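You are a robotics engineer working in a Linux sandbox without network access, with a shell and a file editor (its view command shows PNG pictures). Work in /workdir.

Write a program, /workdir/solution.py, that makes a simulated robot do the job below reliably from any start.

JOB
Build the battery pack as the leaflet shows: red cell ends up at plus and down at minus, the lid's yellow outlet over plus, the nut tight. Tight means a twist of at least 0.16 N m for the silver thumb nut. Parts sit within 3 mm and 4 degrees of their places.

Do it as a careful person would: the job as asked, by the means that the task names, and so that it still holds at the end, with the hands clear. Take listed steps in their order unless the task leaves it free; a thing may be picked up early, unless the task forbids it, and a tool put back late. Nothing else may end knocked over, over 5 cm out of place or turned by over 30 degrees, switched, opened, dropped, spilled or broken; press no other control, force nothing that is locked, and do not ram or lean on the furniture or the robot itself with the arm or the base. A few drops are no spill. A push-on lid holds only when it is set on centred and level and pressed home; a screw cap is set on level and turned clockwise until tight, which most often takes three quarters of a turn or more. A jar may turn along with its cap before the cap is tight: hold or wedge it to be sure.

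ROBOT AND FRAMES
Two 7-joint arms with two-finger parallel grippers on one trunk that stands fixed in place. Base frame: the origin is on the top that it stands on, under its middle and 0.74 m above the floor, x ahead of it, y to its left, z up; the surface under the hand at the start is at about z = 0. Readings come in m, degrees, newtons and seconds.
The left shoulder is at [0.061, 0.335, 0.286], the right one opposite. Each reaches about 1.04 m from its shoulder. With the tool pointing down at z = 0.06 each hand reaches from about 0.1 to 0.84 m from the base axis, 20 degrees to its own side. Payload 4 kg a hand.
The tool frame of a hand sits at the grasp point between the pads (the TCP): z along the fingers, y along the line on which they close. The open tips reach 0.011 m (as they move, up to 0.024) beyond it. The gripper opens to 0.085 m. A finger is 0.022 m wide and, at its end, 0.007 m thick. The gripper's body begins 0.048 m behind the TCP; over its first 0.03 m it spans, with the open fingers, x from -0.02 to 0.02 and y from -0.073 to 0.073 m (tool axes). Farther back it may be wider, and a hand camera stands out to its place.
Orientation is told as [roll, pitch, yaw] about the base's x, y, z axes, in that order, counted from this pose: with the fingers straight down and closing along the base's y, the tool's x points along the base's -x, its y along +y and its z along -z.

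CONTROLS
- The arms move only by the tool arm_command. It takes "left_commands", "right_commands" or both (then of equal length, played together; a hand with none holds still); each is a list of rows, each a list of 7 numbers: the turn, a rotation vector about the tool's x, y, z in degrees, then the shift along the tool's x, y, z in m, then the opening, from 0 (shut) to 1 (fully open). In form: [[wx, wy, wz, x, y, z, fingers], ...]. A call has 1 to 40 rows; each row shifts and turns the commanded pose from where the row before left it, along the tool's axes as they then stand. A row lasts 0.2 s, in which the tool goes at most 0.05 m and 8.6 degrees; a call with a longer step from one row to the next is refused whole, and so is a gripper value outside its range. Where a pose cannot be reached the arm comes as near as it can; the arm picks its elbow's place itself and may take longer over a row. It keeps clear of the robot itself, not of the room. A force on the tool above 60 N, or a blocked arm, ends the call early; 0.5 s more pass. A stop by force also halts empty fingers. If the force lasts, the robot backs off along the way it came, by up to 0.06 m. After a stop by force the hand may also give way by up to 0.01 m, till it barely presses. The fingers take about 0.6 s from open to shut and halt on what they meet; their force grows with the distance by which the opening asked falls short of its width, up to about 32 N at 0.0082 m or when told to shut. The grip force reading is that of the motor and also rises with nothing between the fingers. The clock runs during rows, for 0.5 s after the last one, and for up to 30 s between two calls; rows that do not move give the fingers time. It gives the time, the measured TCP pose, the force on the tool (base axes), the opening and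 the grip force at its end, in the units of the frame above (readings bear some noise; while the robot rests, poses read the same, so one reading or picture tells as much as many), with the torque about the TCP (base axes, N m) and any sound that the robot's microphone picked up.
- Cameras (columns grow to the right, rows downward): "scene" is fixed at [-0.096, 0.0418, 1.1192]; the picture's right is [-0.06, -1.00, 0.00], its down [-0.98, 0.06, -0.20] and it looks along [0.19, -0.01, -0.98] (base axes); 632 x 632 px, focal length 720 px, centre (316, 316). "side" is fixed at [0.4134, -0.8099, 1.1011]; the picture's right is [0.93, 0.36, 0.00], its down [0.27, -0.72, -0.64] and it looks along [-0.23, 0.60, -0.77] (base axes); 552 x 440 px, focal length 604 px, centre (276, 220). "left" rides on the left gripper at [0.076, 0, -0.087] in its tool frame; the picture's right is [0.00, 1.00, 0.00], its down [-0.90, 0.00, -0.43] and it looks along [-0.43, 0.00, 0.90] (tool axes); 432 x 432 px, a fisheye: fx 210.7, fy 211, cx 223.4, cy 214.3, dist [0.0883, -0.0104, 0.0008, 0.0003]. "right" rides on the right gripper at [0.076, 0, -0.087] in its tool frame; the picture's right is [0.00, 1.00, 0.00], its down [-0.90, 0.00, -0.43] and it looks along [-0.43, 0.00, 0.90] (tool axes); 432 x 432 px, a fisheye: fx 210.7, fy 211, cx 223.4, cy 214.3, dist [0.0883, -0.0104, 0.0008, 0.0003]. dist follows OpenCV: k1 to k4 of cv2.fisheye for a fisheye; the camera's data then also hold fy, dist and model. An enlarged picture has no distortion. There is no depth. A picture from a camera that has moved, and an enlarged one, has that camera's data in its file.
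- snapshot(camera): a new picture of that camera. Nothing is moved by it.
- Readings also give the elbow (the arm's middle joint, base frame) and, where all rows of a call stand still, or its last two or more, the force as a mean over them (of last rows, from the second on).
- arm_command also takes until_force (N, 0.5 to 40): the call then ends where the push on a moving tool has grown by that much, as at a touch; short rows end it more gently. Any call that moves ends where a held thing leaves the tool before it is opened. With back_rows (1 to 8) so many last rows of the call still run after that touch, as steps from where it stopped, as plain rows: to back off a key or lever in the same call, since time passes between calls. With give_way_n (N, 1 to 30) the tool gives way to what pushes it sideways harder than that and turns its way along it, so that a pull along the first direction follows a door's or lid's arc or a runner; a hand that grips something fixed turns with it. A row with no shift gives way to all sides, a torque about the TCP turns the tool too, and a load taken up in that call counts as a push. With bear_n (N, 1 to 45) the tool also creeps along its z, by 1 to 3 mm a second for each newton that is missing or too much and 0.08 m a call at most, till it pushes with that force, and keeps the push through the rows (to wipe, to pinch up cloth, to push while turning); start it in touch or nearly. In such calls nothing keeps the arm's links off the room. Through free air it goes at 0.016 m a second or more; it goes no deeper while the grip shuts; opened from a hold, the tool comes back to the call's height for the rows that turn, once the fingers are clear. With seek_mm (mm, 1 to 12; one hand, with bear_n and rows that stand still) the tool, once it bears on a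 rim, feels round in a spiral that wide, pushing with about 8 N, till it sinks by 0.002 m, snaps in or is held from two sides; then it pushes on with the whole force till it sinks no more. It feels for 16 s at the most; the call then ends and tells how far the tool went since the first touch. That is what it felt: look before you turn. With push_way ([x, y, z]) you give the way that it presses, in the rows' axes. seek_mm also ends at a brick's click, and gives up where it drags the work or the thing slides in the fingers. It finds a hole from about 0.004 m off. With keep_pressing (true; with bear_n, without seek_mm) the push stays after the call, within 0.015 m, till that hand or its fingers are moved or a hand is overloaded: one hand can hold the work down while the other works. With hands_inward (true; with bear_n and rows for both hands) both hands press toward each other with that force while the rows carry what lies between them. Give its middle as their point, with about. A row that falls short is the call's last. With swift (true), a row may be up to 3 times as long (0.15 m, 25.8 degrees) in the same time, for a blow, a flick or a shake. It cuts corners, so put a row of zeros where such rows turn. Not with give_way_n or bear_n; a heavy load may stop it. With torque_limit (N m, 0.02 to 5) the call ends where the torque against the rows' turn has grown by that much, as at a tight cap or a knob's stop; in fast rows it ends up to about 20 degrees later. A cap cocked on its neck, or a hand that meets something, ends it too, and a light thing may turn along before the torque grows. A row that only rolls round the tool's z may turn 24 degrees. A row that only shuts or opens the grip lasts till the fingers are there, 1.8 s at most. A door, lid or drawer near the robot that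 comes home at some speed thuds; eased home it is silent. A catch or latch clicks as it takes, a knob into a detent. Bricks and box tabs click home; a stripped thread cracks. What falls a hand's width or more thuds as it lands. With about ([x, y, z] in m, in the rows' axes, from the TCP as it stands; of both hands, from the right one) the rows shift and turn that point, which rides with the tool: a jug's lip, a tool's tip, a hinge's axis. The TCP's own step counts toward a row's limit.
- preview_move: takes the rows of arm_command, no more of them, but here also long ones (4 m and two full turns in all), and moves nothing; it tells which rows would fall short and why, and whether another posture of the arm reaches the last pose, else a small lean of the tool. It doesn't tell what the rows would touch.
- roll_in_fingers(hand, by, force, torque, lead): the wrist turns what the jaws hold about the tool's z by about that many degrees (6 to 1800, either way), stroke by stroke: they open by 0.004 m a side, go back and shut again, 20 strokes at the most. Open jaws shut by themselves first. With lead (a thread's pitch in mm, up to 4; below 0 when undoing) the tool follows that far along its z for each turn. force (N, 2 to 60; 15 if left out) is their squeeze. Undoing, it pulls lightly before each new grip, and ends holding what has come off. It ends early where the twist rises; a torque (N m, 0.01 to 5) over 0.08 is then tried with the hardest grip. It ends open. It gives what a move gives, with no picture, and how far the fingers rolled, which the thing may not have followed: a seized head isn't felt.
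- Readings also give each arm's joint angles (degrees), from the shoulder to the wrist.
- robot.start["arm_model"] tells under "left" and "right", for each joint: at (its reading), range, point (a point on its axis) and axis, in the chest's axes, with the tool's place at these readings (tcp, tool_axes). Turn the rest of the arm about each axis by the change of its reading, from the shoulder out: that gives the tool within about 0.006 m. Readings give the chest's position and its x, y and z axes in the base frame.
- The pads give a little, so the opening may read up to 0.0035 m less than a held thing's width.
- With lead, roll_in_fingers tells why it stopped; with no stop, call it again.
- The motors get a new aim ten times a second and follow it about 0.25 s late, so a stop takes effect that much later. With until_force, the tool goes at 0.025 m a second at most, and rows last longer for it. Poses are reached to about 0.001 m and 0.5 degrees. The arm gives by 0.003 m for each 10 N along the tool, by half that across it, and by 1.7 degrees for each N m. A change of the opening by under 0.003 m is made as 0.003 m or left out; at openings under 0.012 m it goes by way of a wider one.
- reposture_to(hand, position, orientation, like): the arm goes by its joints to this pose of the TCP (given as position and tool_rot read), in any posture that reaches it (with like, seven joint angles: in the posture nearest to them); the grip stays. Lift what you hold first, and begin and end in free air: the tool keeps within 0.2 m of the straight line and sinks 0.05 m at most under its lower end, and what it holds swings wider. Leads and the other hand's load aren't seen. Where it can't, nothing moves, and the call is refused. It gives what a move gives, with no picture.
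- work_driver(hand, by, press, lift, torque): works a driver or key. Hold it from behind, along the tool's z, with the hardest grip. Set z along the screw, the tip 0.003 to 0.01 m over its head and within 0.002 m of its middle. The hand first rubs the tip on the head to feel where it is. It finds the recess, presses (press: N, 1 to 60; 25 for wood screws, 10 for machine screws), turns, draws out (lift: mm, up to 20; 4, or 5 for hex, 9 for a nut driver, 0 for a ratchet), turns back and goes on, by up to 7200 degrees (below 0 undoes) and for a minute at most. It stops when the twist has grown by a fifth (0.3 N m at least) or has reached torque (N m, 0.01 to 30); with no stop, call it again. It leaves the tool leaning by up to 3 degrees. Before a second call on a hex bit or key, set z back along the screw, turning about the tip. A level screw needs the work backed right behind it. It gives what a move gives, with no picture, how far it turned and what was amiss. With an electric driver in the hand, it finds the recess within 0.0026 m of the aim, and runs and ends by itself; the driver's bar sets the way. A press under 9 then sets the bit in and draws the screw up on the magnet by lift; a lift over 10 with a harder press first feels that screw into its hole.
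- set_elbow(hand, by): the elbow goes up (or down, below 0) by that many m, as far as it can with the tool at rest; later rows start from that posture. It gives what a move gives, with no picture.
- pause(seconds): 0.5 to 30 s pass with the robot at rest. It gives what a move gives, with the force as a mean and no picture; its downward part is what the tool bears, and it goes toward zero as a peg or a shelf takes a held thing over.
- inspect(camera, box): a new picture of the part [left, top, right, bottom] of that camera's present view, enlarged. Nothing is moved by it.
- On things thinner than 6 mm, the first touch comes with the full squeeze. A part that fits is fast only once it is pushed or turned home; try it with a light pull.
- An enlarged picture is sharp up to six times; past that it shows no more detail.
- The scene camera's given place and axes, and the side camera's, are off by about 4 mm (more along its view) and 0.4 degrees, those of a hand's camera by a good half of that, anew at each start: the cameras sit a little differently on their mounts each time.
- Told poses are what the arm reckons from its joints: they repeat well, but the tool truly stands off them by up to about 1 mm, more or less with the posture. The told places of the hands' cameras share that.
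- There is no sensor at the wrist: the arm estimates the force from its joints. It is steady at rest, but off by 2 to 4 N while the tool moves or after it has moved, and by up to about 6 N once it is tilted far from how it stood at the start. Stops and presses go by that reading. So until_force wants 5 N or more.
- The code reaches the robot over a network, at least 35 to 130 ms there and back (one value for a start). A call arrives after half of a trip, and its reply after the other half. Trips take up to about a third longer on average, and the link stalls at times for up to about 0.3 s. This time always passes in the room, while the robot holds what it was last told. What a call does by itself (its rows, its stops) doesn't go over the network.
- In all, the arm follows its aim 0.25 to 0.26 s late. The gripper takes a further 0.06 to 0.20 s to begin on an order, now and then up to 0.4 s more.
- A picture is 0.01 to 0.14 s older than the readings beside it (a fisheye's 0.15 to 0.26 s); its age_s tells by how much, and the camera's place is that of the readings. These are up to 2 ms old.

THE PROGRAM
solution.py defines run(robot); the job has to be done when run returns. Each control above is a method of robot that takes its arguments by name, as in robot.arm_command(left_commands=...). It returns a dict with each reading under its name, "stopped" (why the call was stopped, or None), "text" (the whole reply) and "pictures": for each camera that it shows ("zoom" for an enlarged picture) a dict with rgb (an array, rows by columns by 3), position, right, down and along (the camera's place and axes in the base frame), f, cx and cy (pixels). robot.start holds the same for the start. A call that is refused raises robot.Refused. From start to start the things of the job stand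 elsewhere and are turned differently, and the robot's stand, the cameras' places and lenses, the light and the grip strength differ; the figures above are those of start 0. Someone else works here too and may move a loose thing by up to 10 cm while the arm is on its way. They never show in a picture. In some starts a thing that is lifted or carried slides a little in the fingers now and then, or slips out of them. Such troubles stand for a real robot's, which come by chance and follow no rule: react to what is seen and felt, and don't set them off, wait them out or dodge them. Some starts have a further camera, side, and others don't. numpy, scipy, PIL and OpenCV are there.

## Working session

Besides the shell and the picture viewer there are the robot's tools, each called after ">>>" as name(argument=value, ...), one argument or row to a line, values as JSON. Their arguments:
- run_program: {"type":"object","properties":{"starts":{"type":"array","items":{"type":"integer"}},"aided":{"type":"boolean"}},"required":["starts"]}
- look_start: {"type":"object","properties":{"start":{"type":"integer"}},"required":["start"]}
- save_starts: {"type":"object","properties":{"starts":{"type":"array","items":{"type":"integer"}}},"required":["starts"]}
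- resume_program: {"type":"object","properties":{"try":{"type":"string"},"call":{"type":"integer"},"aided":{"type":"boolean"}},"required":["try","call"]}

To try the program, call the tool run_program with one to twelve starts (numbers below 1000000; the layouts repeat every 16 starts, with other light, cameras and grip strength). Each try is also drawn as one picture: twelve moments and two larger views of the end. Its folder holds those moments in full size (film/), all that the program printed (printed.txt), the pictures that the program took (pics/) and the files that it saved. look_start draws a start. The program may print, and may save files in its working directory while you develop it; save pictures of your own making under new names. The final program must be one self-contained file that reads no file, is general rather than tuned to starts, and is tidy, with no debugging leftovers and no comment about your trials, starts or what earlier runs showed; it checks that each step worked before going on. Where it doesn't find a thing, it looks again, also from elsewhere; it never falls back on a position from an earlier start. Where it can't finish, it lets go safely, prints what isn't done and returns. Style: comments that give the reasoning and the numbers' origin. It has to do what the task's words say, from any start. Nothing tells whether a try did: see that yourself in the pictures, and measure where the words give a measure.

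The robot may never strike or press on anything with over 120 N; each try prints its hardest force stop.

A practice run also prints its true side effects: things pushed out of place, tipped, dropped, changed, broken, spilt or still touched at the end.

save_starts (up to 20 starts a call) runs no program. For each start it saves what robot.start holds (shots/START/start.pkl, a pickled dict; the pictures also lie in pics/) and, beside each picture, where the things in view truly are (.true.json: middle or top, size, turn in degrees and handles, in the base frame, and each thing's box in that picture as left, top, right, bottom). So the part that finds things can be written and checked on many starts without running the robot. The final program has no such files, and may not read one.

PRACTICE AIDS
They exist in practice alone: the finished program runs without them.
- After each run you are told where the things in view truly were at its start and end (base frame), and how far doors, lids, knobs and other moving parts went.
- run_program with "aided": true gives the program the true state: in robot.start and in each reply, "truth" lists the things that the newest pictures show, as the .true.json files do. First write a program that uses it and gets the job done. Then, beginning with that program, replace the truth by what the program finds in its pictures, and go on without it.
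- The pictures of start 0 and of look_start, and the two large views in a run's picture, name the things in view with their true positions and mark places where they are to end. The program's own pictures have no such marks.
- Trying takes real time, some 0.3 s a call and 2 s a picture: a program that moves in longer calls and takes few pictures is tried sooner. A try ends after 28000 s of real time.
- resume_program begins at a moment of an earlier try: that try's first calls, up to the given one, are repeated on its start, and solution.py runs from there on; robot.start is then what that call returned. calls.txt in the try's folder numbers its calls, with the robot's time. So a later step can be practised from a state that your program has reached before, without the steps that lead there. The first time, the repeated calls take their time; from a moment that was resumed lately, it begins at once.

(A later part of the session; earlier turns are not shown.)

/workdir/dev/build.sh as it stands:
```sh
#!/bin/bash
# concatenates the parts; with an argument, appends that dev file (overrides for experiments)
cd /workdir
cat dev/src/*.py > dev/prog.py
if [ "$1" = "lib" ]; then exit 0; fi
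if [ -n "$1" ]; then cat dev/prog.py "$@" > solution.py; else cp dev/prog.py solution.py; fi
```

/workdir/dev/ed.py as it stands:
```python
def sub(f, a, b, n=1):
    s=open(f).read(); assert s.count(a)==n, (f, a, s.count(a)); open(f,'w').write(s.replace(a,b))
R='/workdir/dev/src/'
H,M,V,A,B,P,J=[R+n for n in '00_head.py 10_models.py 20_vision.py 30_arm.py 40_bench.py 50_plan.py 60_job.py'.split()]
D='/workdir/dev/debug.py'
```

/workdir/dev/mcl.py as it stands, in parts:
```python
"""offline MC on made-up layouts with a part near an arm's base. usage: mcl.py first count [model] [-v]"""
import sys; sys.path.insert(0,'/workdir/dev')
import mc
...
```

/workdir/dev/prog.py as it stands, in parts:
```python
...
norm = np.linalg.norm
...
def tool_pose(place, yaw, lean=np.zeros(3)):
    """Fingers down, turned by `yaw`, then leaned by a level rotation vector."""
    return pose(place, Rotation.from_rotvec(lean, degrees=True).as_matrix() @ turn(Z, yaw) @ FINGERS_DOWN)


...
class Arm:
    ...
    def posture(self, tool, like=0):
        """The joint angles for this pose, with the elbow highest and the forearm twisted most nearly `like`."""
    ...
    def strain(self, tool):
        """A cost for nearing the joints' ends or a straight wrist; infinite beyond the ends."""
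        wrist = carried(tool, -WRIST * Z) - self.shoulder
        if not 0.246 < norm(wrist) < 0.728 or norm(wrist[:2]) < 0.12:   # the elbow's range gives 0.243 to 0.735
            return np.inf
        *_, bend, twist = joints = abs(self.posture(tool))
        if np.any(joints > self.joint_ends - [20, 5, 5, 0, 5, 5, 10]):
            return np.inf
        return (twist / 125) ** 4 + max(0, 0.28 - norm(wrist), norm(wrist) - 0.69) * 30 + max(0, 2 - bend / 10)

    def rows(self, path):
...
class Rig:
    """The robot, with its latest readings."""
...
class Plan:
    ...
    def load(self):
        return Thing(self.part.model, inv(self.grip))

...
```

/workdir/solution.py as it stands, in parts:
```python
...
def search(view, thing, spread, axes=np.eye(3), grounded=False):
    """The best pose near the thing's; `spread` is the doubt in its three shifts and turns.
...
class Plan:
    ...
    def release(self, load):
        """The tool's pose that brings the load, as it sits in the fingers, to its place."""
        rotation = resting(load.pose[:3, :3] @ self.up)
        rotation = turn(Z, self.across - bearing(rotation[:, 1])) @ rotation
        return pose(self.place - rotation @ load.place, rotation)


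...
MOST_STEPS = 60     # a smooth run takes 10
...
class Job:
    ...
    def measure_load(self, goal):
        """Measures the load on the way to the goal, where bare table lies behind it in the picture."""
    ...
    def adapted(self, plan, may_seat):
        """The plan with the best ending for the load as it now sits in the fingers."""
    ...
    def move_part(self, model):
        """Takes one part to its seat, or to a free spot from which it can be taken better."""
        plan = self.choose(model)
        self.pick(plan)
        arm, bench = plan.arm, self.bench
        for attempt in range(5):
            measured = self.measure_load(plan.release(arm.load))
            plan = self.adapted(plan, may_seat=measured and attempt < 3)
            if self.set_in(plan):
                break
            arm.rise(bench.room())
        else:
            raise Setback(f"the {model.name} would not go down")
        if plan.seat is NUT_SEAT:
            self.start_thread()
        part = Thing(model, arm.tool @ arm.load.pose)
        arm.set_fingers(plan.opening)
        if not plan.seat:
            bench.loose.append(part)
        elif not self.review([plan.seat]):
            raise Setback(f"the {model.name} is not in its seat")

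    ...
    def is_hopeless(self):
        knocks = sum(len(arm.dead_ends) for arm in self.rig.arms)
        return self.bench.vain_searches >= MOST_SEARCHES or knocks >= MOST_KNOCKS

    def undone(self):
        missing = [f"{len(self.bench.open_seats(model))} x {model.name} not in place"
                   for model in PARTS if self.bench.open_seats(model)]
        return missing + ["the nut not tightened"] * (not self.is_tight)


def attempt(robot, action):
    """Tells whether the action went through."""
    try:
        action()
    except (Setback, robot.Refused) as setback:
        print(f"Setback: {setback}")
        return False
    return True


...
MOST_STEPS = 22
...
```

```bash
cd /workdir; grep -E 'STEP|PLAN|SETBACK|ADAPT|no way|REFUSED|refined' runs/050_start13/log.txt | cut -c1-330 | sed -n 3,40p; grep -h "no way to its goal" runs/0[34]*/printed.txt runs/05*/printed.txt | wc -l; grep -c "no way to its goal" runs/0[345]*/printed.txt | grep -v ':0'
```

```text
[ 53.6 c22 r 39] STEP filled [] loose l0.90(406,-211,7) c0.84(318,192,41) c0.82(340,55,41) c0.82(333,101,41) c0.76(138,119,35) s0.61(159,-152,5) n0.97(224,83,10)
[ 94.0 c39 r 50] STEP filled [] loose l0.90(406,-211,7) c0.84(318,192,41) c0.82(340,55,41) c0.82(333,101,41) c0.76(138,119,35) s0.61(159,-152,5) n0.97(224,83,10)
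[104.3 c42 r 54]  refined v14 cell m0.67 [143.7 107.9  34.9] up[0. 0. 1.] b86.5 | true [0.144, 0.108, 0.035] tilt 0 yaw -31.0
[104.3 c44 r 54] PLAN right cell left=0 pick yaw -94 lean 0 tw 7 z 62.2 -> [299.2 -38.2  43. ] yaw -90 lean 0 tw 39
[118.0 c53 r 58] SETBACK the cell slipped out of the fingers
[132.2 c63 r 70] STEP filled [] loose l0.89(406,-211,7) c0.86(318,192,41) c0.84(340,55,41) c0.81(173,104,10) c0.81(333,100,40) s0.74(159,-151,5) n0.97(229,81,10)
[147.3 c68 r 75]  refined v19 cell m0.72 [179.6  92.1  10.5] up[1.   0.06 0.  ] b65.9 | true [0.179, 0.092, 0.011] tilt 90 yaw -114.0
[147.3 c70 r 76] PLAN right cell left=0 pick yaw 156 lean 65 tw -155 z 21.8 -> [299.1 -62.7  43. ] yaw -90 lean 25 tw 21
[153.1 c74 r 77]   REFUSED reposture_to it found no way there; nothing moved {'hand': 'right', 'position': [0.15378971761523091, 0.10361843527262667, 0.2575628216456332], 'orientation': [8.172968963818274e-06, 64.99999999993479, 155.93082383173808], 'like': [106.52425661802306, 47.9989371326869, -0.0, 76.46756548377095, 45.25218
[154.6 c76 r 77]   REFUSED reposture_to it found no way there; nothing moved {'hand': 'right', 'position': [0.15378971761523091, 0.10361843527262667, 0.2575628216456332], 'orientation': [8.172968963818274e-06, 64.99999999993479, 155.93082383173808], 'like': [106.52425661802306, 47.9989371326869, -0.0, 76.46756548377095, 45.25218
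[155.8 c78 r 78]   REFUSED reposture_to it found no way there; nothing moved {'hand': 'right', 'position': [0.15378971761523091, 0.10361843527262667, 0.2575628216456332], 'orientation': [8.172968963818274e-06, 64.99999999993479, 155.93082383173808], 'like': [106.52425661802306, 47.9989371326869, -0.0, 76.46756548377095, 45.25218
[155.8 c78 r 78]   no way right [167.5  92.2 225.6] -> [153.8 103.6 127.6] [ 107.   60.   -0.   79.   44.   94. -150.]
[155.8 c78 r 78] SETBACK the right arm found no way to its goal
[172.2 c88 r 87] STEP filled [] loose c0.86(318,192,41) c0.84(340,55,41) c0.81(333,100,40) c0.72(179,92,10) n0.96(235,69,10) s0.90(159,-151,5) l0.90(406,-211,7)
[183.9 c93 r 91]  refined v22 cell m0.74 [179.7  92.2  10.5] up[1. 0. 0.] b66.0 | true [0.179, 0.092, 0.011] tilt 90 yaw -114.0
[183.9 c95 r 92] PLAN right cell left=0 pick yaw 156 lean 65 tw -155 z 21.8 -> [299.1 -62.7  43. ] yaw -90 lean 25 tw 21
[189.6 c99 r 95]   REFUSED reposture_to it found no way there; nothing moved {'hand': 'right', 'position': [0.15393888604791786, 0.10367927528146187, 0.2575628202437671], 'orientation': [2.5398173103311563e-07, 64.99999999993501, 155.9632508902004], 'like': [106.5185589660027, 47.986803693185315, -0.0, 76.49428123914502, 45.2767
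[191.1 c101 r 96]   REFUSED reposture_to it found no way there; nothing moved {'hand': 'right', 'position': [0.15393888604791786, 0.10367927528146187, 0.2575628202437671], 'orientation': [2.5398173103311563e-07, 64.99999999993501, 155.9632508902004], 'like': [106.5185589660027, 47.986803693185315, -0.0, 76.49428123914502, 45.276
[192.3 c103 r 96]   REFUSED reposture_to it found no way there; nothing moved {'hand': 'right', 'position': [0.15393888604791786, 0.10367927528146187, 0.2575628202437671], 'orientation': [2.5398173103311563e-07, 64.99999999993501, 155.9632508902004], 'like': [106.5185589660027, 47.986803693185315, -0.0, 76.49428123914502, 45.276
[192.3 c103 r 96]   no way right [168.6  91.  225.5] -> [153.9 103.7 127.6] [ 107.   60.   -0.   79.   44.   94. -150.]
[192.3 c103 r 96] SETBACK the right arm found no way to its goal
[208.8 c113 r107] STEP filled [] loose c0.86(318,192,41) c0.84(340,55,41) c0.81(333,100,40) c0.74(179,92,10) n0.98(235,69,10) s0.89(159,-151,5) l0.89(406,-211,7)
[222.5 c118 r114]  refined v25 cell m0.71 [325.6 180.2  41. ] up[-0. -0. -1.] b-7.3 | true [0.325, 0.18, 0.041] tilt 180 yaw 99.0
[222.5 c120 r114] PLAN right cell left=0 pick yaw -43 lean 6 tw 68 z 68.2 -> [299.1 -62.7  43. ] yaw -90 lean 6 tw 33
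[247.3 c132 r122] ADAPTED right cell left=0 pick yaw -43 lean 6 tw 68 z 68.2 -> [ 299.  -122.2   43. ] yaw -90 lean 6 tw 37
[262.6 c141 r127] STEP filled [3] loose c0.84(340,55,41) c0.81(333,100,40) c0.74(179,92,10) n0.98(235,69,10) s0.89(159,-151,5) l0.89(406,-211,7)
[268.1 c144 r132]  refined v29 cell m0.57 [347.1  43.8  41. ] up[-0.01 -0.   -1.  ] b82.7 | true [0.347, 0.044, 0.041] tilt 180 yaw 99.0
[268.1 c146 r133] PLAN right cell left=0 pick yaw -107 lean 0 tw 21 z 68.3 -> [299.1 -62.7  43. ] yaw -90 lean 0 tw 42
[300.3 c167 r143] STEP filled [1, 3] loose c0.74(179,92,10) n0.98(235,69,10) s0.89(159,-151,5) l0.89(406,-211,7) c0.76(339,89,41)
[305.8 c170 r147]  refined v33 cell m0.76 [339.8  89.5  41. ] up[-0. -0.  1.] b61.9 | true [0.34, 0.089, 0.041] tilt 0 yaw 99.0
[305.8 c172 r148] PLAN right cell left=0 pick yaw -115 lean 0 tw 8 z 68.3 -> [299.2 -38.2  43. ] yaw -90 lean 0 tw 39
[338.9 c193 r160] STEP filled [0, 1, 3] loose c0.74(179,92,10) s0.89(159,-151,5) l0.89(406,-211,7) n0.84(235,69,10)
[349.3 c196 r165]  refined v37 cell m0.75 [179.8  92.   10.5] up[1.   0.01 0.  ] b66.1 | true [0.179, 0.092, 0.011] tilt 90 yaw -114.0
[349.3 c198 r166] PLAN right cell left=1 pick yaw 156 lean 35 tw -34 z 27.4 -> [459.1 159.8  35. ] yaw -120 lean 55 tw -2
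[393.2 c219 r183] STEP filled [0, 1, 3] loose s0.89(159,-151,5) l0.89(406,-211,7) n0.98(235,69,10) c1.00(460,160,35)
[406.1 c226 r187]  refined v40 cell m0.74 [459.2 159.1  35. ] up[0. 0. 1.] b13.4 | true [0.459, 0.159, 0.035] tilt 0 yaw 49.0
[406.1 c228 r188] PLAN right cell left=0 pick yaw -137 lean 0 tw -7 z 62.3 -> [299.1 -97.7  43. ] yaw -90 lean 0 tw 46
[442.4 c250 r199] STEP filled [0, 1, 2, 3] loose s0.89(159,-151,5) l0.89(406,-211,7) n0.98(235,69,10)
5
runs/049_start20/printed.txt:3
runs/050_start13/printed.txt:2
```

```bash
cd /workdir; grep -h "picked w" runs/0[345]*/log.txt | sed -E 's/.* q \[ *//; s/\]//' | awk '{print $1,$2,$4}' | sort -n | tail -12; grep -h REFUSED runs/0[345]*/log.txt | grep -o "'like': \[[^,]*,[^,]*,[^,]*,[^,]*" | sed -E "s/'like': \[//; s/,//g" | awk '{printf "%.0f %.0f %.0f\n",$1,$2,$4}' | sort -n | uniq -c | tail -30
```

```text
79.6 35.7 89.8
81.2 39.4 95.5
81.3 27.9 104.3
81.3 28. 104.2
81.5 28.2 104.2
82.6 34.6 92.8
83.5 28.8 102.7
84.4 33.8 108.3
88.5 45.5 107.6
94.7 46.8 87.7
95.2 47.4 98.5
99.4 38. 99.5
      1 -109 29 135
      1 -77 25 109
      1 -76 24 114
      1 -72 22 124
      1 -68 29 101
      1 -66 14 130
      1 -57 25 122
      1 -55 24 130
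      1 -53 25 121
      1 -50 25 122
      1 -44 22 128
      1 -35 20 137
      1 -16 13 125
      1 32 28 124
      1 59 3 113
      1 61 -1 116
      1 66 0 115
      1 75 31 118
      3 105 39 102
      6 105 41 103
      6 107 48 76
```

```bash
cd /workdir; python3 - <<'E'
import sys; sys.path.insert(0,'/workdir/dev')
from ed import *
sub(A,'''        """A cost for nearing the joints' ends or a straight wrist; infinite beyond the ends."""''','''        """A cost for nearing the joints' ends, a straight wrist or the trunk; infinite beyond the ends."""''')
sub(A,'''        *_, bend, twist = joints = abs(self.posture(tool))
        if np.any(joints > self.joint_ends - [20, 5, 5, 0, 5, 5, 10]):
            return np.inf
        return (twist / 125) ** 4 + max(0, 0.28 - norm(wrist), norm(wrist) - 0.69) * 30 + max(0, 2 - bend / 10)
''','''        inward, *_, bend, twist = joints = self.posture(tool)
        if np.any(abs(joints) > self.joint_ends - [20, 5, 5, 0, 5, 5, 10]):
            return np.inf
        return ((twist / 125) ** 4 + max(0, 0.28 - norm(wrist), norm(wrist) - 0.69) * 30 + max(0, 2 - abs(bend) / 10)
                + max(0, inward - 95) ** 2 / 4)   # at 100 degrees the arm points at the trunk's pole
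''')
E
dev/build.sh lib; awk 'length>120' dev/prog.py; python3 - <<'E'
import sys,pickle; sys.path.insert(0,'/workdir/dev')
from prog import *
class R: start=pickle.load(open('/workdir/shots/0/start.pkl','rb'))
rig=Rig(R)
for a in rig.arms:
    for y in (.1,-.1):
        t=tool_pose([.1,y,.05],0); print(a.side,y,a.posture(t).round(),a.strain(t))
E
cat dev/mcl2.sh; cat dev/mcl.py | head -60
```

```text
right 0.1 [ 85.  37.  -0. 108.  -0.  34.  95.] 0.33806224898647474
right -0.1 [ 80.  24.  -0. 145.  -0.  11. 100.] inf
left 0.1 [ 80.  24.   0. 145.   0.  11. 100.] inf
left -0.1 [ 85.  37.   0. 108.   0.  34.  95.] 0.33806224898647474
#!/bin/bash
# two MC processes: mc2.sh first count [model]
cd /workdir; dev/build.sh lib; export OMP_NUM_THREADS=1 OPENBLAS_NUM_THREADS=1
timeout 560 python3 dev/mcl.py $1 $2 $3 > /tmp/a.txt 2>&1 & timeout 560 python3 dev/mcl.py $(($1+$2)) $2 $3 > /tmp/b.txt 2>&1; wait
cat /tmp/a.txt /tmp/b.txt | cut -c1-190
"""offline MC on made-up layouts with a part near an arm's base. usage: mcl.py first count [model] [-v]"""
import sys; sys.path.insert(0,'/workdir/dev')
import mc
from mc import *
def body(t):
    pts=carried(t.pose,skin((t.model.low,t.model.high),.008,0)[:,:3]); pts[:,2]=np.maximum(pts[:,2],.002); return pts
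def layout(rnd):
    b=Bench(); c=np.array([rnd.choice([.199,.249,.299]),rnd.choice([.02,-.03,-.08,-.43,-.43,-.48,-.53,-.58]),0])
    if norm(c[:2]-[.06,-.33])<.2: return None
    b.shell=Thing(SHELL,pose(c+SHELL_TOP*Z,turn(Z,90)))
    up,h=LEAFLET.rests[0]
    b.leaflets=[Thing(LEAFLET,pose(c+[rnd.uniform(.25,.3),rnd.uniform(-.1,.1),h],turn(Z,-90+rnd.uniform(-5,5))@resting(up))),Thing(LEAFLET,pose(c+[.27,.62,h],turn(Z,-90)@resting(up)))]
    if b.room().distance(body(b.shell)+[0,0,0]).min()<-1: return None
    def put(model,xs,ys,z,yaw):
        for _ in range(200):
            t=Thing(model,pose(c+[rnd.uniform(*xs),rnd.uniform(*ys),z],turn(Z,yaw())))
            if b.room().distance(body(t)).min()>.02 and t.place[0]>.03: return t
    b.rack=put(RACK,(-.02,.13),(.06,.25),.015,lambda:90+rnd.uniform(-25,25))
    if b.rack is None: return None
    n=rnd.choice([2,2,2,3])
    for x in rnd.permutation(RACK_HOLES)[:n]: b.loose.append(Thing(CELL,pose(carried(b.rack.pose,[x,0,.026]),resting(-Z)),floor=RACK_TOP))
    for a in [(CELL,(-.16,.2),(.04,.27),.035,lambda:0)]*(4-n)+[(SPACER,(-.14,.13),(-.2,-.06),.0055,lambda:90+rnd.uniform(-30,30)),(LID,(-.06,.17),(-.3,0),.007,lambda:rnd.uniform(0,360)),(NUT,(-.19,.08),(-.02,.2),.0105,lambda:0)]:
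        t=put(*a)
        if t is None: return None
        b.loose.append(t)
    return b
pk=lambda t:(t.model.name,t.pose,t.match,t.floor)
def rad(t): return min(norm(t.place[:2]-[.06,y]) for y in(.33,-.33))
def ltrial(seed,name=None):
    rnd=np.random.default_rng(seed); model=MODELS[name] if name else (CELL,CELL,NUT,NUT,SPACER)[rnd.integers(5)]
    for _ in range(3000):
        b=layout(rnd)
        if b and min(min(rad(t),norm(t.place[:2])+.05) for t in b.loose if t.model is model)<NEAR: break
    state=dict(shell=pk(b.shell),rack=pk(b.rack),leaflets=[pk(t) for t in b.leaflets],loose=[pk(t) for t in b.loose])
    fake,job=setup(state,model); b=job.bench; t0=time.time(); ev=[]; steps=0; ok=True
    parts=' '.join('%s%s r%d'%(np.round(t.place[:2]*1000),'R'*(t.floor>0),rad(t)*1000) for t in b.candidates(model))
    saved={k:getattr(job,k) for k in('pick','set_in','measure_load','drag')}
    while ok and b.open_seats(model):
        for k,v in saved.items(): setattr(job,k,v)
        b.stalls=0; ok,n,e=play(fake,job,b.candidates(model)[0]); ev+=e; steps+=n
    bad=any(e.startswith(('SETBACK','unmeas')) or e.split()[0] in [a.side for a in job.rig.arms if not a.shell] for e in ev) or fake.short
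    if VERB or not ok or bad:
        print('seed %d shell %s rack %s %s %s: %s in %d, short %d, %.1fs'%(seed,np.round(b.shell.place[:2]*1000),np.round(b.rack.place[:2]*1000),model.name,parts,'ok' if ok else 'FAILED',steps,fake.short,time.time()-t0))
        seen=collections.Counter(ev)
        for e,n in seen.items(): print('     ',e,n)
        sys.stdout.flush()
    return model.name,ok,bool(bad),steps,time.time()-t0
import os; NEAR=float(os.environ.get("NEAR",.17))
if __name__=='__main__':
    a=[x for x in sys.argv[1:] if x!='-v']; res=[]; T=time.time()
    for s in range(int(a[0]),int(a[0])+int(a[1])):
        if time.time()-T<480: res.append(ltrial(s,a[2] if len(a)>2 else None))
    for m in PARTS:
        r=[x for x in res if x[0]==m.name]
        if r: print(m.name,len(r),'failed',sum(not x[1] for x in r),'with setbacks',sum(x[2] for x in r),'steps',np.bincount([x[3] for x in r]),'mean time %.1f'%np.mean([x[4] for x in r]))
```

```bash
cd /workdir; dev/mcl2.sh 3000 30 | tail -40
```

```text
cell 12 failed 0 with setbacks 0 steps [0 0 0 0 8 2 2] mean time 14.8
spacer 8 failed 0 with setbacks 0 steps [0 8] mean time 1.3
nut 10 failed 0 with setbacks 0 steps [0 3 7] mean time 11.7
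cell 13 failed 0 with setbacks 0 steps [0 0 0 0 8 2 2 1] mean time 18.9
spacer 7 failed 0 with setbacks 0 steps [0 7] mean time 1.0
nut 10 failed 0 with setbacks 0 steps [0 1 9] mean time 14.4
```

```bash
cd /workdir; python3 - <<'E'
import sys; sys.path.insert(0,'/workdir/dev')
from ed import *
s=open(J).read()
i=s.index('def attempt(robot, action):')
s=s[:i]+'''def attempt(action):
    """Tells whether the action went through.

    A refused call, or a fit that fails on a poor picture, counts as a setback
    too: whatever happens, the hand has to let go and the outcome be told.
    """
    try:
        action()
    except Exception as error:
        print(f"{type(error).__name__}: {error}")
        return False
    return True


def run(robot):
    job = Job(robot)
    for _ in range(MOST_STEPS):
        if not attempt(job.step):
            attempt(job.let_go)
            attempt(job.take_stock)
        if job.is_tight or job.is_hopeless():
            break
    attempt(job.let_go)
    attempt(job.park_both)
    print("Not done: " + "; ".join(job.undone()) if job.undone() else "The pack is built and the nut is tight.")
'''
s=s.replace('''        for attempt in range(5):
            measured = self.measure_load(plan.release(arm.load))
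            plan = self.adapted(plan, may_seat=measured and attempt < 3)''','''        for tries in range(5):
            measured = self.measure_load(plan.release(arm.load))
            plan = self.adapted(plan, may_seat=measured and tries < 3)''')
open(J,'w').write(s)
E
dev/build.sh; python3 - <<'E'
import ast,re,collections
s=open('/workdir/solution.py').read()
print(len(s.split('\n')), [m.start() for m in re.finditer(r'\n\n\n\n',s)], [i for i,l in enumerate(s.split('\n'),1) if len(l)>120 or l!=l.rstrip()])
t=ast.parse(s)
defs=set()
for n in ast.walk(t):
    if isinstance(n,(ast.FunctionDef,ast.ClassDef)): defs.add(n.name)
    if isinstance(n,ast.Name) and isinstance(n.ctx,ast.Store): defs.add(n.id)
    if isinstance(n,ast.Attribute) and isinstance(n.ctx,ast.Store): defs.add(n.attr)
    if isinstance(n,ast.Import): defs|={(a.asname or a.name) for a in n.names}
use=collections.Counter()
for n in ast.walk(t):
    if isinstance(n,ast.Name) and isinstance(n.ctx,ast.Load): use[n.id]+=1
    if isinstance(n,ast.Attribute) and isinstance(n.ctx,ast.Load): use[n.attr]+=1
print('unused',[d for d in defs if not use[d]])
for f in ast.walk(t):
    if isinstance(f,ast.FunctionDef):
        st={n.id for n in ast.walk(f) if isinstance(n,ast.Name) and isinstance(n.ctx,ast.Store)}|{a.arg for a in f.args.args}
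        ld={n.id for n in ast.walk(f) if isinstance(n,ast.Name) and isinstance(n.ctx,ast.Load)}
        if st-ld-{'_','self'}: print(f.name,st-ld)
print([ (i,l) for i,l in enumerate(s.split('\n'),1) if re.search(r'\b(open|pickle|truth|trial runs?|start \d|layout|debug)\b',l)])
E
grep -n -B3 '^# -----' solution.py | head -60
```

```text
2111 [] []
unused ['run', '__init__', '_']
[(1009, '        """A pose on the way to or from this one, with the hand upright in the open space before the shoulder."""'), (1562, '    """Strokes of the shut fingers, on the part\'s top, that draw it 5 cm into the open: (cost, arm, start, shift)."""'), (1871, '        """Draws a part that is hemmed in, or too near a shoulder, into the open."""'), (1884, '        """Lowers the open hand to this height over its grip."""')]
16-from scipy.optimize import least_squares
17-from scipy.spatial.transform import Rotation
18-
19:# ------------------------------------------------------------------ geometry
--
84-    return np.array(list(itertools.product(*zip(low, high))), float)
85-
86-
87:# -------------------------------------------------------------------- models
--
322-        return self.pose[2, :3]
323-
324-
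325:# -------------------------------------------------------------------- vision
--
764-        return View(picture, focus, self.mount, self.gains, self.blinds())
765-
766-
767:# ---------------------------------------------------------------------- arms
--
1161-        return self.readings["stopped"]
1162-
1163-
1164:# --------------------------------------------------------------------- bench
--
1297-        self.loose = [other for other in self.loose if other is not thing]
1298-
1299-
1300:# ------------------------------------------------------------------ planning
--
1573-        cost = pose_cost(arm, start, room, 0) + angle(start[:3, 2], -Z) / 10
1574-        for price, shift in shifts if cost < np.inf else []:
1575-            yield cost + price + pose_cost(arm, shifted(start, shift), room, 0), arm, start, shift
1576:# ----------------------------------------------------------------------- job
```

```bash
cd /workdir; printf '\n\n' >> dev/src/50_plan.py; dev/build.sh dev/debug.py; sed -n 1572,1580p solution.py
```

```text
    for start in aimed_at(part.place + 0.006 * Z, tip_length(0), arm, 0):
        cost = pose_cost(arm, start, room, 0) + angle(start[:3, 2], -Z) / 10
        for price, shift in shifts if cost < np.inf else []:
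            yield cost + price + pose_cost(arm, shifted(start, shift), room, 0), arm, start, shift


# ----------------------------------------------------------------------- job

PROOF = 0.2         # N m; a quarter more than the 0.16 that count as tight
```

>>> run_program(
  starts=[32,33,34,36,37,38,39,40,43,44],
  aided=true,
)

```text
start 32: the program ran to its end; ended at 726 s after 315 calls; force stops 0; side effects: none; picture: runs/051_start32/film.png
truly, at the start (base frame, m): green cell middle [0.386, 0.209, 0.035], turned 85.0 degrees; green cell middle [0.254, 0.226, 0.041], turned 96.0 degrees; green cell middle [0.264, 0.135, 0.041], turned 96.0 degrees; green cell middle [0.269, 0.089, 0.041], turned 96.0 degrees; blue cell spacer middle [0.075, -0.164, 0.006], turned -108.0 degrees; black contact lid middle [0.288, -0.185, 0.011], turned -60.0 degrees; silver thumb nut middle [0.045, 0.177, 0.008], turned -47.0 degrees; leaflet middle [0.504, -0.046, 0.133], turned -94.0 degrees; white pack shell middle [0.199, 0.02, 0.049], turned -90.0 degrees; wooden cell rack middle [0.261, 0.157, 0.015], turned -84.0 degrees; leaflet middle [0.487, 0.64, 0.133], turned -90.0 degrees; wound stator middle [0.179, 0.53, 0.016], turned -90.0 degrees
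truly, at the end (base frame, m): green cell middle [0.199, 0.061, 0.043], turned 10.0 degrees; green cell middle [0.199, -0.022, 0.043], turned 33.0 degrees; green cell middle [0.199, 0.002, 0.043], turned 16.0 degrees; green cell middle [0.199, 0.037, 0.043], turned 73.0 degrees; blue cell spacer middle [0.199, 0.02, 0.062], turned -89.0 degrees; black contact lid middle [0.199, 0.019, 0.083], turned -90.0 degrees; silver thumb nut middle [0.199, 0.02, 0.094], turned -126.0 degrees; leaflet middle [0.487, 0.64, 0.133], turned -90.0 degrees; wound stator middle [0.179, 0.53, 0.016], turned -90.0 degrees; ball bearing middle [0.274, 0.86, 0.024], turned -90.0 degrees
The pack is built and the nut is tight.

start 33: the program ran to its end; ended at 724 s after 304 calls; force stops 0; side effects: none; picture: runs/051_start33/film.png
truly, at the start (base frame, m): 
truly, at the end (base frame, m): green cell middle [0.299, 0.062, 0.043], turned 147.0 degrees; green cell middle [0.3, -0.022, 0.043], turned 2.0 degrees; green cell middle [0.299, 0.002, 0.043], turned -121.0 degrees; green cell middle [0.299, 0.037, 0.043], turned 41.0 degrees; blue cell spacer middle [0.299, 0.02, 0.062], turned -89.0 degrees; black contact lid middle [0.299, 0.02, 0.083], turned -89.0 degrees; silver thumb nut middle [0.299, 0.02, 0.094], turned -47.0 degrees; wound stator middle [0.279, 0.53, 0.016], turned -90.0 degrees; leaflet middle [0.587, 0.64, 0.133], turned -90.0 degrees; red motor bell middle [0.279, 0.85, 0.024], turned -70.0 degrees
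The pack is built and the nut is tight.

start 34: the program ran to its end; ended at 902 s after 395 calls; force stops 0; side effects: none; picture: runs/051_start34/film.png
truly, at the start (base frame, m): green cell middle [0.405, 0.171, 0.035], turned -155.0 degrees; green cell middle [0.311, 0.184, 0.041], turned 89.0 degrees; green cell middle [0.374, 0.115, 0.035], turned -95.0 degrees; green cell middle [0.309, 0.046, 0.041], turned 89.0 degrees; blue cell spacer middle [0.163, -0.211, 0.006], turned -60.0 degrees; black contact lid middle [0.396, -0.216, 0.011], turned -7.0 degrees; silver thumb nut middle [0.171, 0.001, 0.008], turned 111.0 degrees; leaflet middle [0.575, -0.004, 0.133], turned -88.0 degrees; wooden cell rack middle [0.31, 0.115, 0.015], turned -91.0 degrees; white pack shell middle [0.299, -0.08, 0.049], turned -90.0 degrees
truly, at the end (base frame, m): green cell middle [0.299, -0.038, 0.043], turned -126.0 degrees; green cell middle [0.3, -0.122, 0.043], turned 121.0 degrees; green cell middle [0.299, -0.097, 0.043], turned 33.0 degrees; green cell middle [0.299, -0.062, 0.043], turned 130.0 degrees; blue cell spacer middle [0.299, -0.08, 0.062], turned 90.0 degrees; black contact lid middle [0.299, -0.08, 0.083], turned -89.0 degrees; silver thumb nut middle [0.299, -0.08, 0.094], turned 79.0 degrees; wound stator middle [0.279, 0.43, 0.016], turned -90.0 degrees; red motor bell middle [0.279, 0.75, 0.024], turned -70.0 degrees; ball bearing middle [0.374, 0.76, 0.024], turned -90.0 degrees; leaflet middle [0.587, 0.54, 0.133], turned -90.0 degrees; gold shaft nut middle [0.374, 0.81, 0.028], turned 90.0 degrees; bearing peg board middle [0.374, 0.81, 0.013], turned -90.0 degrees
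Setback: the cell slipped out of the fingers
Setback: the spacer is no longer where it was
The pack is built and the nut is tight.

start 36: the program ran to its end; ended at 900 s after 403 calls; force stops 0; side effects: none; picture: runs/051_start36/film.png
truly, at the start (base frame, m): green cell middle [0.36, 0.192, 0.035], turned 87.0 degrees; green cell middle [0.284, 0.239, 0.041], turned 90.0 degrees; green cell middle [0.321, 0.021, 0.035], turned 57.0 degrees; green cell middle [0.284, 0.101, 0.041], turned 90.0 degrees; blue cell spacer middle [0.112, -0.154, 0.006], turned -103.0 degrees; black contact lid middle [0.405, -0.234, 0.011], turned 106.0 degrees; silver thumb nut middle [0.104, 0.027, 0.008], turned -7.0 degrees; leaflet middle [0.502, 0.066, 0.133], turned -94.0 degrees; wooden cell rack middle [0.284, 0.17, 0.015], turned -90.0 degrees; white pack shell middle [0.249, -0.03, 0.049], turned -90.0 degrees; wound stator middle [0.229, 0.48, 0.016], turned -90.0 degrees
truly, at the end (base frame, m): green cell middle [0.249, -0.047, 0.043], turned 112.0 degrees; green cell middle [0.249, -0.012, 0.043], turned 86.0 degrees; green cell middle [0.249, 0.012, 0.043], turned 96.0 degrees; green cell middle [0.249, -0.072, 0.043], turned 127.0 degrees; blue cell spacer middle [0.249, -0.03, 0.062], turned -89.0 degrees; black contact lid middle [0.249, -0.03, 0.083], turned -90.0 degrees; silver thumb nut middle [0.249, -0.03, 0.094], turned -95.0 degrees; wound stator middle [0.229, 0.48, 0.016], turned -90.0 degrees; leaflet middle [0.538, 0.59, 0.133], turned -90.0 degrees; ball bearing middle [0.324, 0.81, 0.024], turned -90.0 degrees; red motor bell middle [0.229, 0.8, 0.024], turned -70.0 degrees
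Setback: the lid slipped out of the fingers
Setback: the nut slipped out of the fingers
The pack is built and the nut is tight.

start 37: the program ran to its end; ended at 801 s after 336 calls; force stops 0; side effects: none; picture: runs/051_start37/film.png
truly, at the start (base frame, m): green cell middle [0.279, 0.223, 0.035], turned 145.0 degrees; green cell middle [0.374, 0.072, 0.041], turned 89.0 degrees; green cell middle [0.311, 0.166, 0.035], turned 104.0 degrees; green cell middle [0.371, -0.066, 0.041], turned 89.0 degrees; blue cell spacer middle [0.311, -0.299, 0.006], turned -89.0 degrees; black contact lid middle [0.361, -0.164, 0.011], turned 72.0 degrees; silver thumb nut middle [0.212, 0.018, 0.008], turned -73.0 degrees; leaflet middle [0.602, -0.206, 0.133], turned -84.0 degrees; leaflet middle [0.588, 0.54, 0.133], turned -90.0 degrees; white pack shell middle [0.299, -0.08, 0.049], turned -90.0 degrees; wound stator middle [0.279, 0.43, 0.016], turned -90.0 degrees; wooden cell rack middle [0.373, 0.003, 0.015], turned -91.0 degrees
truly, at the end (base frame, m): green cell middle [0.299, -0.038, 0.043], turned 173.0 degrees; green cell middle [0.299, -0.062, 0.043], turned 149.0 degrees; green cell middle [0.299, -0.097, 0.043], turned 113.0 degrees; green cell middle [0.3, -0.121, 0.043], turned 150.0 degrees; blue cell spacer middle [0.299, -0.08, 0.062], turned -89.0 degrees; black contact lid middle [0.299, -0.08, 0.083], turned -89.0 degrees; silver thumb nut middle [0.299, -0.08, 0.094], turned -89.0 degrees; wound stator middle [0.279, 0.43, 0.016], turned -90.0 degrees; red motor bell middle [0.279, 0.75, 0.024], turned -70.0 degrees; ball bearing middle [0.374, 0.76, 0.024], turned -90.0 degrees; leaflet middle [0.588,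 0.54, 0.133], turned -90.0 degrees; gold shaft nut middle [0.374, 0.81, 0.028], turned 90.0 degrees; bearing peg board middle [0.374, 0.81, 0.013], turned -90.0 degrees
Setback: the spacer is no longer where it was
The pack is built and the nut is tight.

start 38: the program ran to its end; ended at 807 s after 355 calls; force stops 0; side effects: none; picture: runs/051_start38/film.png
truly, at the start (base frame, m): green cell middle [0.366, -0.44, 0.041], turned 105.0 degrees; green cell middle [0.354, -0.395, 0.041], turned 105.0 degrees; green cell middle [0.369, -0.335, 0.035], turned -103.0 degrees; green cell middle [0.39, -0.529, 0.041], turned 105.0 degrees; blue cell spacer middle [0.338, -0.658, 0.006], turned -119.0 degrees; black contact lid middle [0.409, -0.834, 0.011], turned -44.0 degrees; silver thumb nut middle [0.223, -0.388, 0.008], turned -2.0 degrees; leaflet middle [0.554, -0.551, 0.133], turned -89.0 degrees; wooden cell rack middle [0.372, -0.462, 0.015], turned -75.0 degrees; white pack shell middle [0.249, -0.53, 0.049], turned -90.0 degrees; leaflet middle [0.538, 0.09, 0.133], turned -90.0 degrees; wound stator middle [0.229, -0.02, 0.016], turned -90.0 degrees
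truly, at the end (base frame, m): green cell middle [0.249, -0.488, 0.043], turned 20.0 degrees; green cell middle [0.249, -0.512, 0.043], turned 70.0 degrees; green cell middle [0.249, -0.547, 0.043], turned 102.0 degrees; green cell middle [0.25, -0.572, 0.043], turned 47.0 degrees; blue cell spacer middle [0.249, -0.53, 0.062], turned -89.0 degrees; black contact lid middle [0.249, -0.53, 0.083], turned -89.0 degrees; silver thumb nut middle [0.249, -0.53, 0.094], turned -53.0 degrees; wound stator middle [0.229, -0.02, 0.016], turned -90.0 degrees; ball bearing middle [0.324, 0.41, 0.024], turned -90.0 degrees; gold shaft nut middle [0.324, 0.36, 0.028], turned 90.0 degrees; bearing peg board middle [0.324, 0.36, 0.013], turned -90.0 degrees; leaflet middle [0.538, 0.09, 0.133], turned -90.0 degrees; ball bearing middle [0.324, 0.31, 0.024], turned -90.0 degrees; spring clamp middle [0.531, 0.639, 0.013], turned 125.0 degrees; red motor bell middle [0.229, 0.3, 0.024], turned -70.0 degrees
Setback: the cell slipped out of the fingers
Setback: the lid slipped out of the fingers
The pack is built and the nut is tight.

start 39: the program ran to its end; ended at 906 s after 396 calls; force stops 0; side effects: none; picture: runs/051_start39/film.png
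truly, at the start (base frame, m): green cell middle [0.19, 0.181, 0.035], turned 146.0 degrees; green cell middle [0.416, 0.288, 0.041], turned 64.0 degrees; green cell middle [0.376, 0.206, 0.041], turned 64.0 degrees; green cell middle [0.355, 0.164, 0.041], turned 64.0 degrees; blue cell spacer middle [0.21, -0.113, 0.006], turned -84.0 degrees; black contact lid middle [0.37, -0.142, 0.011], turned -9.0 degrees; silver thumb nut middle [0.211, 0.05, 0.008], turned 2.0 degrees; leaflet middle [0.575, -0.047, 0.133], turned -90.0 degrees; leaflet middle [0.588, 0.64, 0.133], turned -90.0 degrees; white pack shell middle [0.299, 0.02, 0.049], turned -90.0 degrees; wooden cell rack middle [0.386, 0.226, 0.015], turned -116.0 degrees; wound stator middle [0.279, 0.53, 0.016], turned -90.0 degrees
truly, at the end (base frame, m): green cell middle [0.299, 0.062, 0.043], turned 100.0 degrees; green cell middle [0.3, -0.022, 0.043], turned -35.0 degrees; green cell middle [0.299, 0.003, 0.043], turned 12.0 degrees; green cell middle [0.299, 0.038, 0.043], turned -55.0 degrees; blue cell spacer middle [0.299, 0.02, 0.062], turned -89.0 degrees; black contact lid middle [0.299, 0.02, 0.083], turned -89.0 degrees; silver thumb nut middle [0.299, 0.02, 0.094], turned -13.0 degrees; wound stator middle [0.279, 0.53, 0.016], turned -90.0 degrees; leaflet middle [0.588, 0.64, 0.133], turned -90.0 degrees; red motor bell middle [0.279, 0.85, 0.024], turned -70.0 degrees
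Setback: the cell slipped out of the fingers
Setback: the cell slipped out of the fingers
The pack is built and the nut is tight.

start 40: the program ran to its end; ended at 750 s after 315 calls; force stops 0; side effects: none; picture: runs/051_start40/film.png
truly, at the start (base frame, m): green cell middle [0.471, -0.35, 0.035], turned -18.0 degrees; green cell middle [0.334, -0.261, 0.041], turned 90.0 degrees; green cell middle [0.426, -0.4, 0.035], turned 128.0 degrees; green cell middle [0.334, -0.399, 0.041], turned 90.0 degrees; blue cell spacer middle [0.231, -0.709, 0.006], turned -74.0 degrees; black contact lid middle [0.413, -0.727, 0.011], turned -149.0 degrees; silver thumb nut middle [0.249, -0.337, 0.008], turned 29.0 degrees; leaflet middle [0.611, -0.564, 0.133], turned -90.0 degrees; wound stator middle [0.279, -0.02, 0.016], turned -90.0 degrees; white pack shell middle [0.299, -0.53, 0.049], turned -90.0 degrees; leaflet middle [0.588, 0.09, 0.133], turned -90.0 degrees; wooden cell rack middle [0.334, -0.33, 0.015], turned -90.0 degrees
truly, at the end (base frame, m): green cell middle [0.299, -0.547, 0.043], turned -103.0 degrees; green cell middle [0.299, -0.572, 0.043], turned 2.0 degrees; green cell middle [0.299, -0.488, 0.043], turned 51.0 degrees; green cell middle [0.299, -0.513, 0.043], turned 2.0 degrees; blue cell spacer middle [0.299, -0.53, 0.062], turned -89.0 degrees; black contact lid middle [0.299, -0.53, 0.083], turned -90.0 degrees; silver thumb nut middle [0.299, -0.53, 0.094], turned -29.0 degrees; wound stator middle [0.279, -0.02, 0.016], turned -90.0 degrees; ball bearing middle [0.374, 0.41, 0.024], turned -90.0 degrees; gold shaft nut middle [0.374, 0.36, 0.028], turned 90.0 degrees; bearing peg board middle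 [0.374, 0.36, 0.013], turned -90.0 degrees; wooden cell rack middle [0.334, -0.33, 0.015], turned -90.0 degrees; ball bearing middle [0.374, 0.31, 0.024], turned -90.0 degrees; red motor bell middle [0.279, 0.3, 0.024], turned -70.0 degrees; leaflet middle [0.588, 0.09, 0.133], turned -90.0 degrees
The pack is built and the nut is tight.

start 43: the program ran to its end; ended at 957 s after 427 calls; force stops 0; side effects: none; picture: runs/051_start43/film.png
truly, at the start (base frame, m): green cell middle [0.313, 0.113, 0.035], turned 171.0 degrees; green cell middle [0.394, 0.216, 0.041], turned 93.0 degrees; green cell middle [0.172, -0.027, 0.035], turned -66.0 degrees; green cell middle [0.402, 0.078, 0.041], turned 93.0 degrees; blue cell spacer middle [0.168, -0.15, 0.006], turned -101.0 degrees; black contact lid middle [0.41, -0.164, 0.011], turned -155.0 degrees; silver thumb nut middle [0.111, 0.006, 0.008], turned 87.0 degrees; leaflet middle [0.608, -0.011, 0.133], turned -85.0 degrees; wooden cell rack middle [0.398, 0.147, 0.015], turned -87.0 degrees; white pack shell middle [0.299, -0.08, 0.049], turned -90.0 degrees
truly, at the end (base frame, m): green cell middle [0.299, -0.098, 0.043], turned -116.0 degrees; green cell middle [0.299, -0.062, 0.043], turned 152.0 degrees; green cell middle [0.299, -0.038, 0.043], turned -52.0 degrees; green cell middle [0.299, -0.122, 0.043], turned 149.0 degrees; blue cell spacer middle [0.299, -0.08, 0.062], turned -89.0 degrees; black contact lid middle [0.299, -0.08, 0.083], turned -90.0 degrees; silver thumb nut middle [0.299, -0.08, 0.094], turned 32.0 degrees; wound stator middle [0.279, 0.43, 0.016], turned -90.0 degrees; red motor bell middle [0.279, 0.75, 0.024], turned -70.0 degrees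; ball bearing middle [0.374, 0.76, 0.024], turned -90.0 degrees; leaflet middle [0.587, 0.54, 0.133], turned -90.0 degrees; gold shaft nut middle [0.374, 0.81, 0.028], turned 90.0 degrees; bearing peg board middle [0.374, 0.81, 0.013], turned -90.0 degrees
Setback: the cell slipped out of the fingers
Setback: the cell slipped out of the fingers
The pack is built and the nut is tight.

start 44: the program ran to its end; ended at 755 s after 323 calls; force stops 0; side effects: none; picture: runs/051_start44/film.png
truly, at the start (base frame, m): green cell middle [0.202, 0.23, 0.035], turned 105.0 degrees; green cell middle [0.326, 0.281, 0.041], turned 96.0 degrees; green cell middle [0.439, 0.082, 0.035], turned -34.0 degrees; green cell middle [0.34, 0.144, 0.041], turned 96.0 degrees; blue cell spacer middle [0.227, -0.155, 0.006], turned -102.0 degrees; black contact lid middle [0.354, -0.22, 0.011], turned -88.0 degrees; silver thumb nut middle [0.145, 0.164, 0.008], turned -12.0 degrees; white pack shell middle [0.299, 0.02, 0.049], turned -90.0 degrees; leaflet middle [0.588, 0.64, 0.133], turned -90.0 degrees; leaflet middle [0.61, -0.081, 0.133], turned -88.0 degrees; wooden cell rack middle [0.333, 0.212, 0.015], turned -84.0 degrees; wound stator middle [0.279, 0.53, 0.016], turned -90.0 degrees
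truly, at the end (base frame, m): green cell middle [0.299, 0.062, 0.043], turned 123.0 degrees; green cell middle [0.299, 0.038, 0.043], turned 158.0 degrees; green cell middle [0.299, 0.003, 0.043], turned -84.0 degrees; green cell middle [0.3, -0.022, 0.043], turned 161.0 degrees; blue cell spacer middle [0.299, 0.02, 0.062], turned -89.0 degrees; black contact lid middle [0.3, 0.02, 0.083], turned -89.0 degrees; silver thumb nut middle [0.299, 0.02, 0.094], turned -35.0 degrees; wound stator middle [0.279, 0.53, 0.016], turned -90.0 degrees; leaflet middle [0.588, 0.64, 0.133], turned -90.0 degrees; red motor bell middle [0.279, 0.85, 0.024], turned -70.0 degrees
The pack is built and the nut is tight.
```

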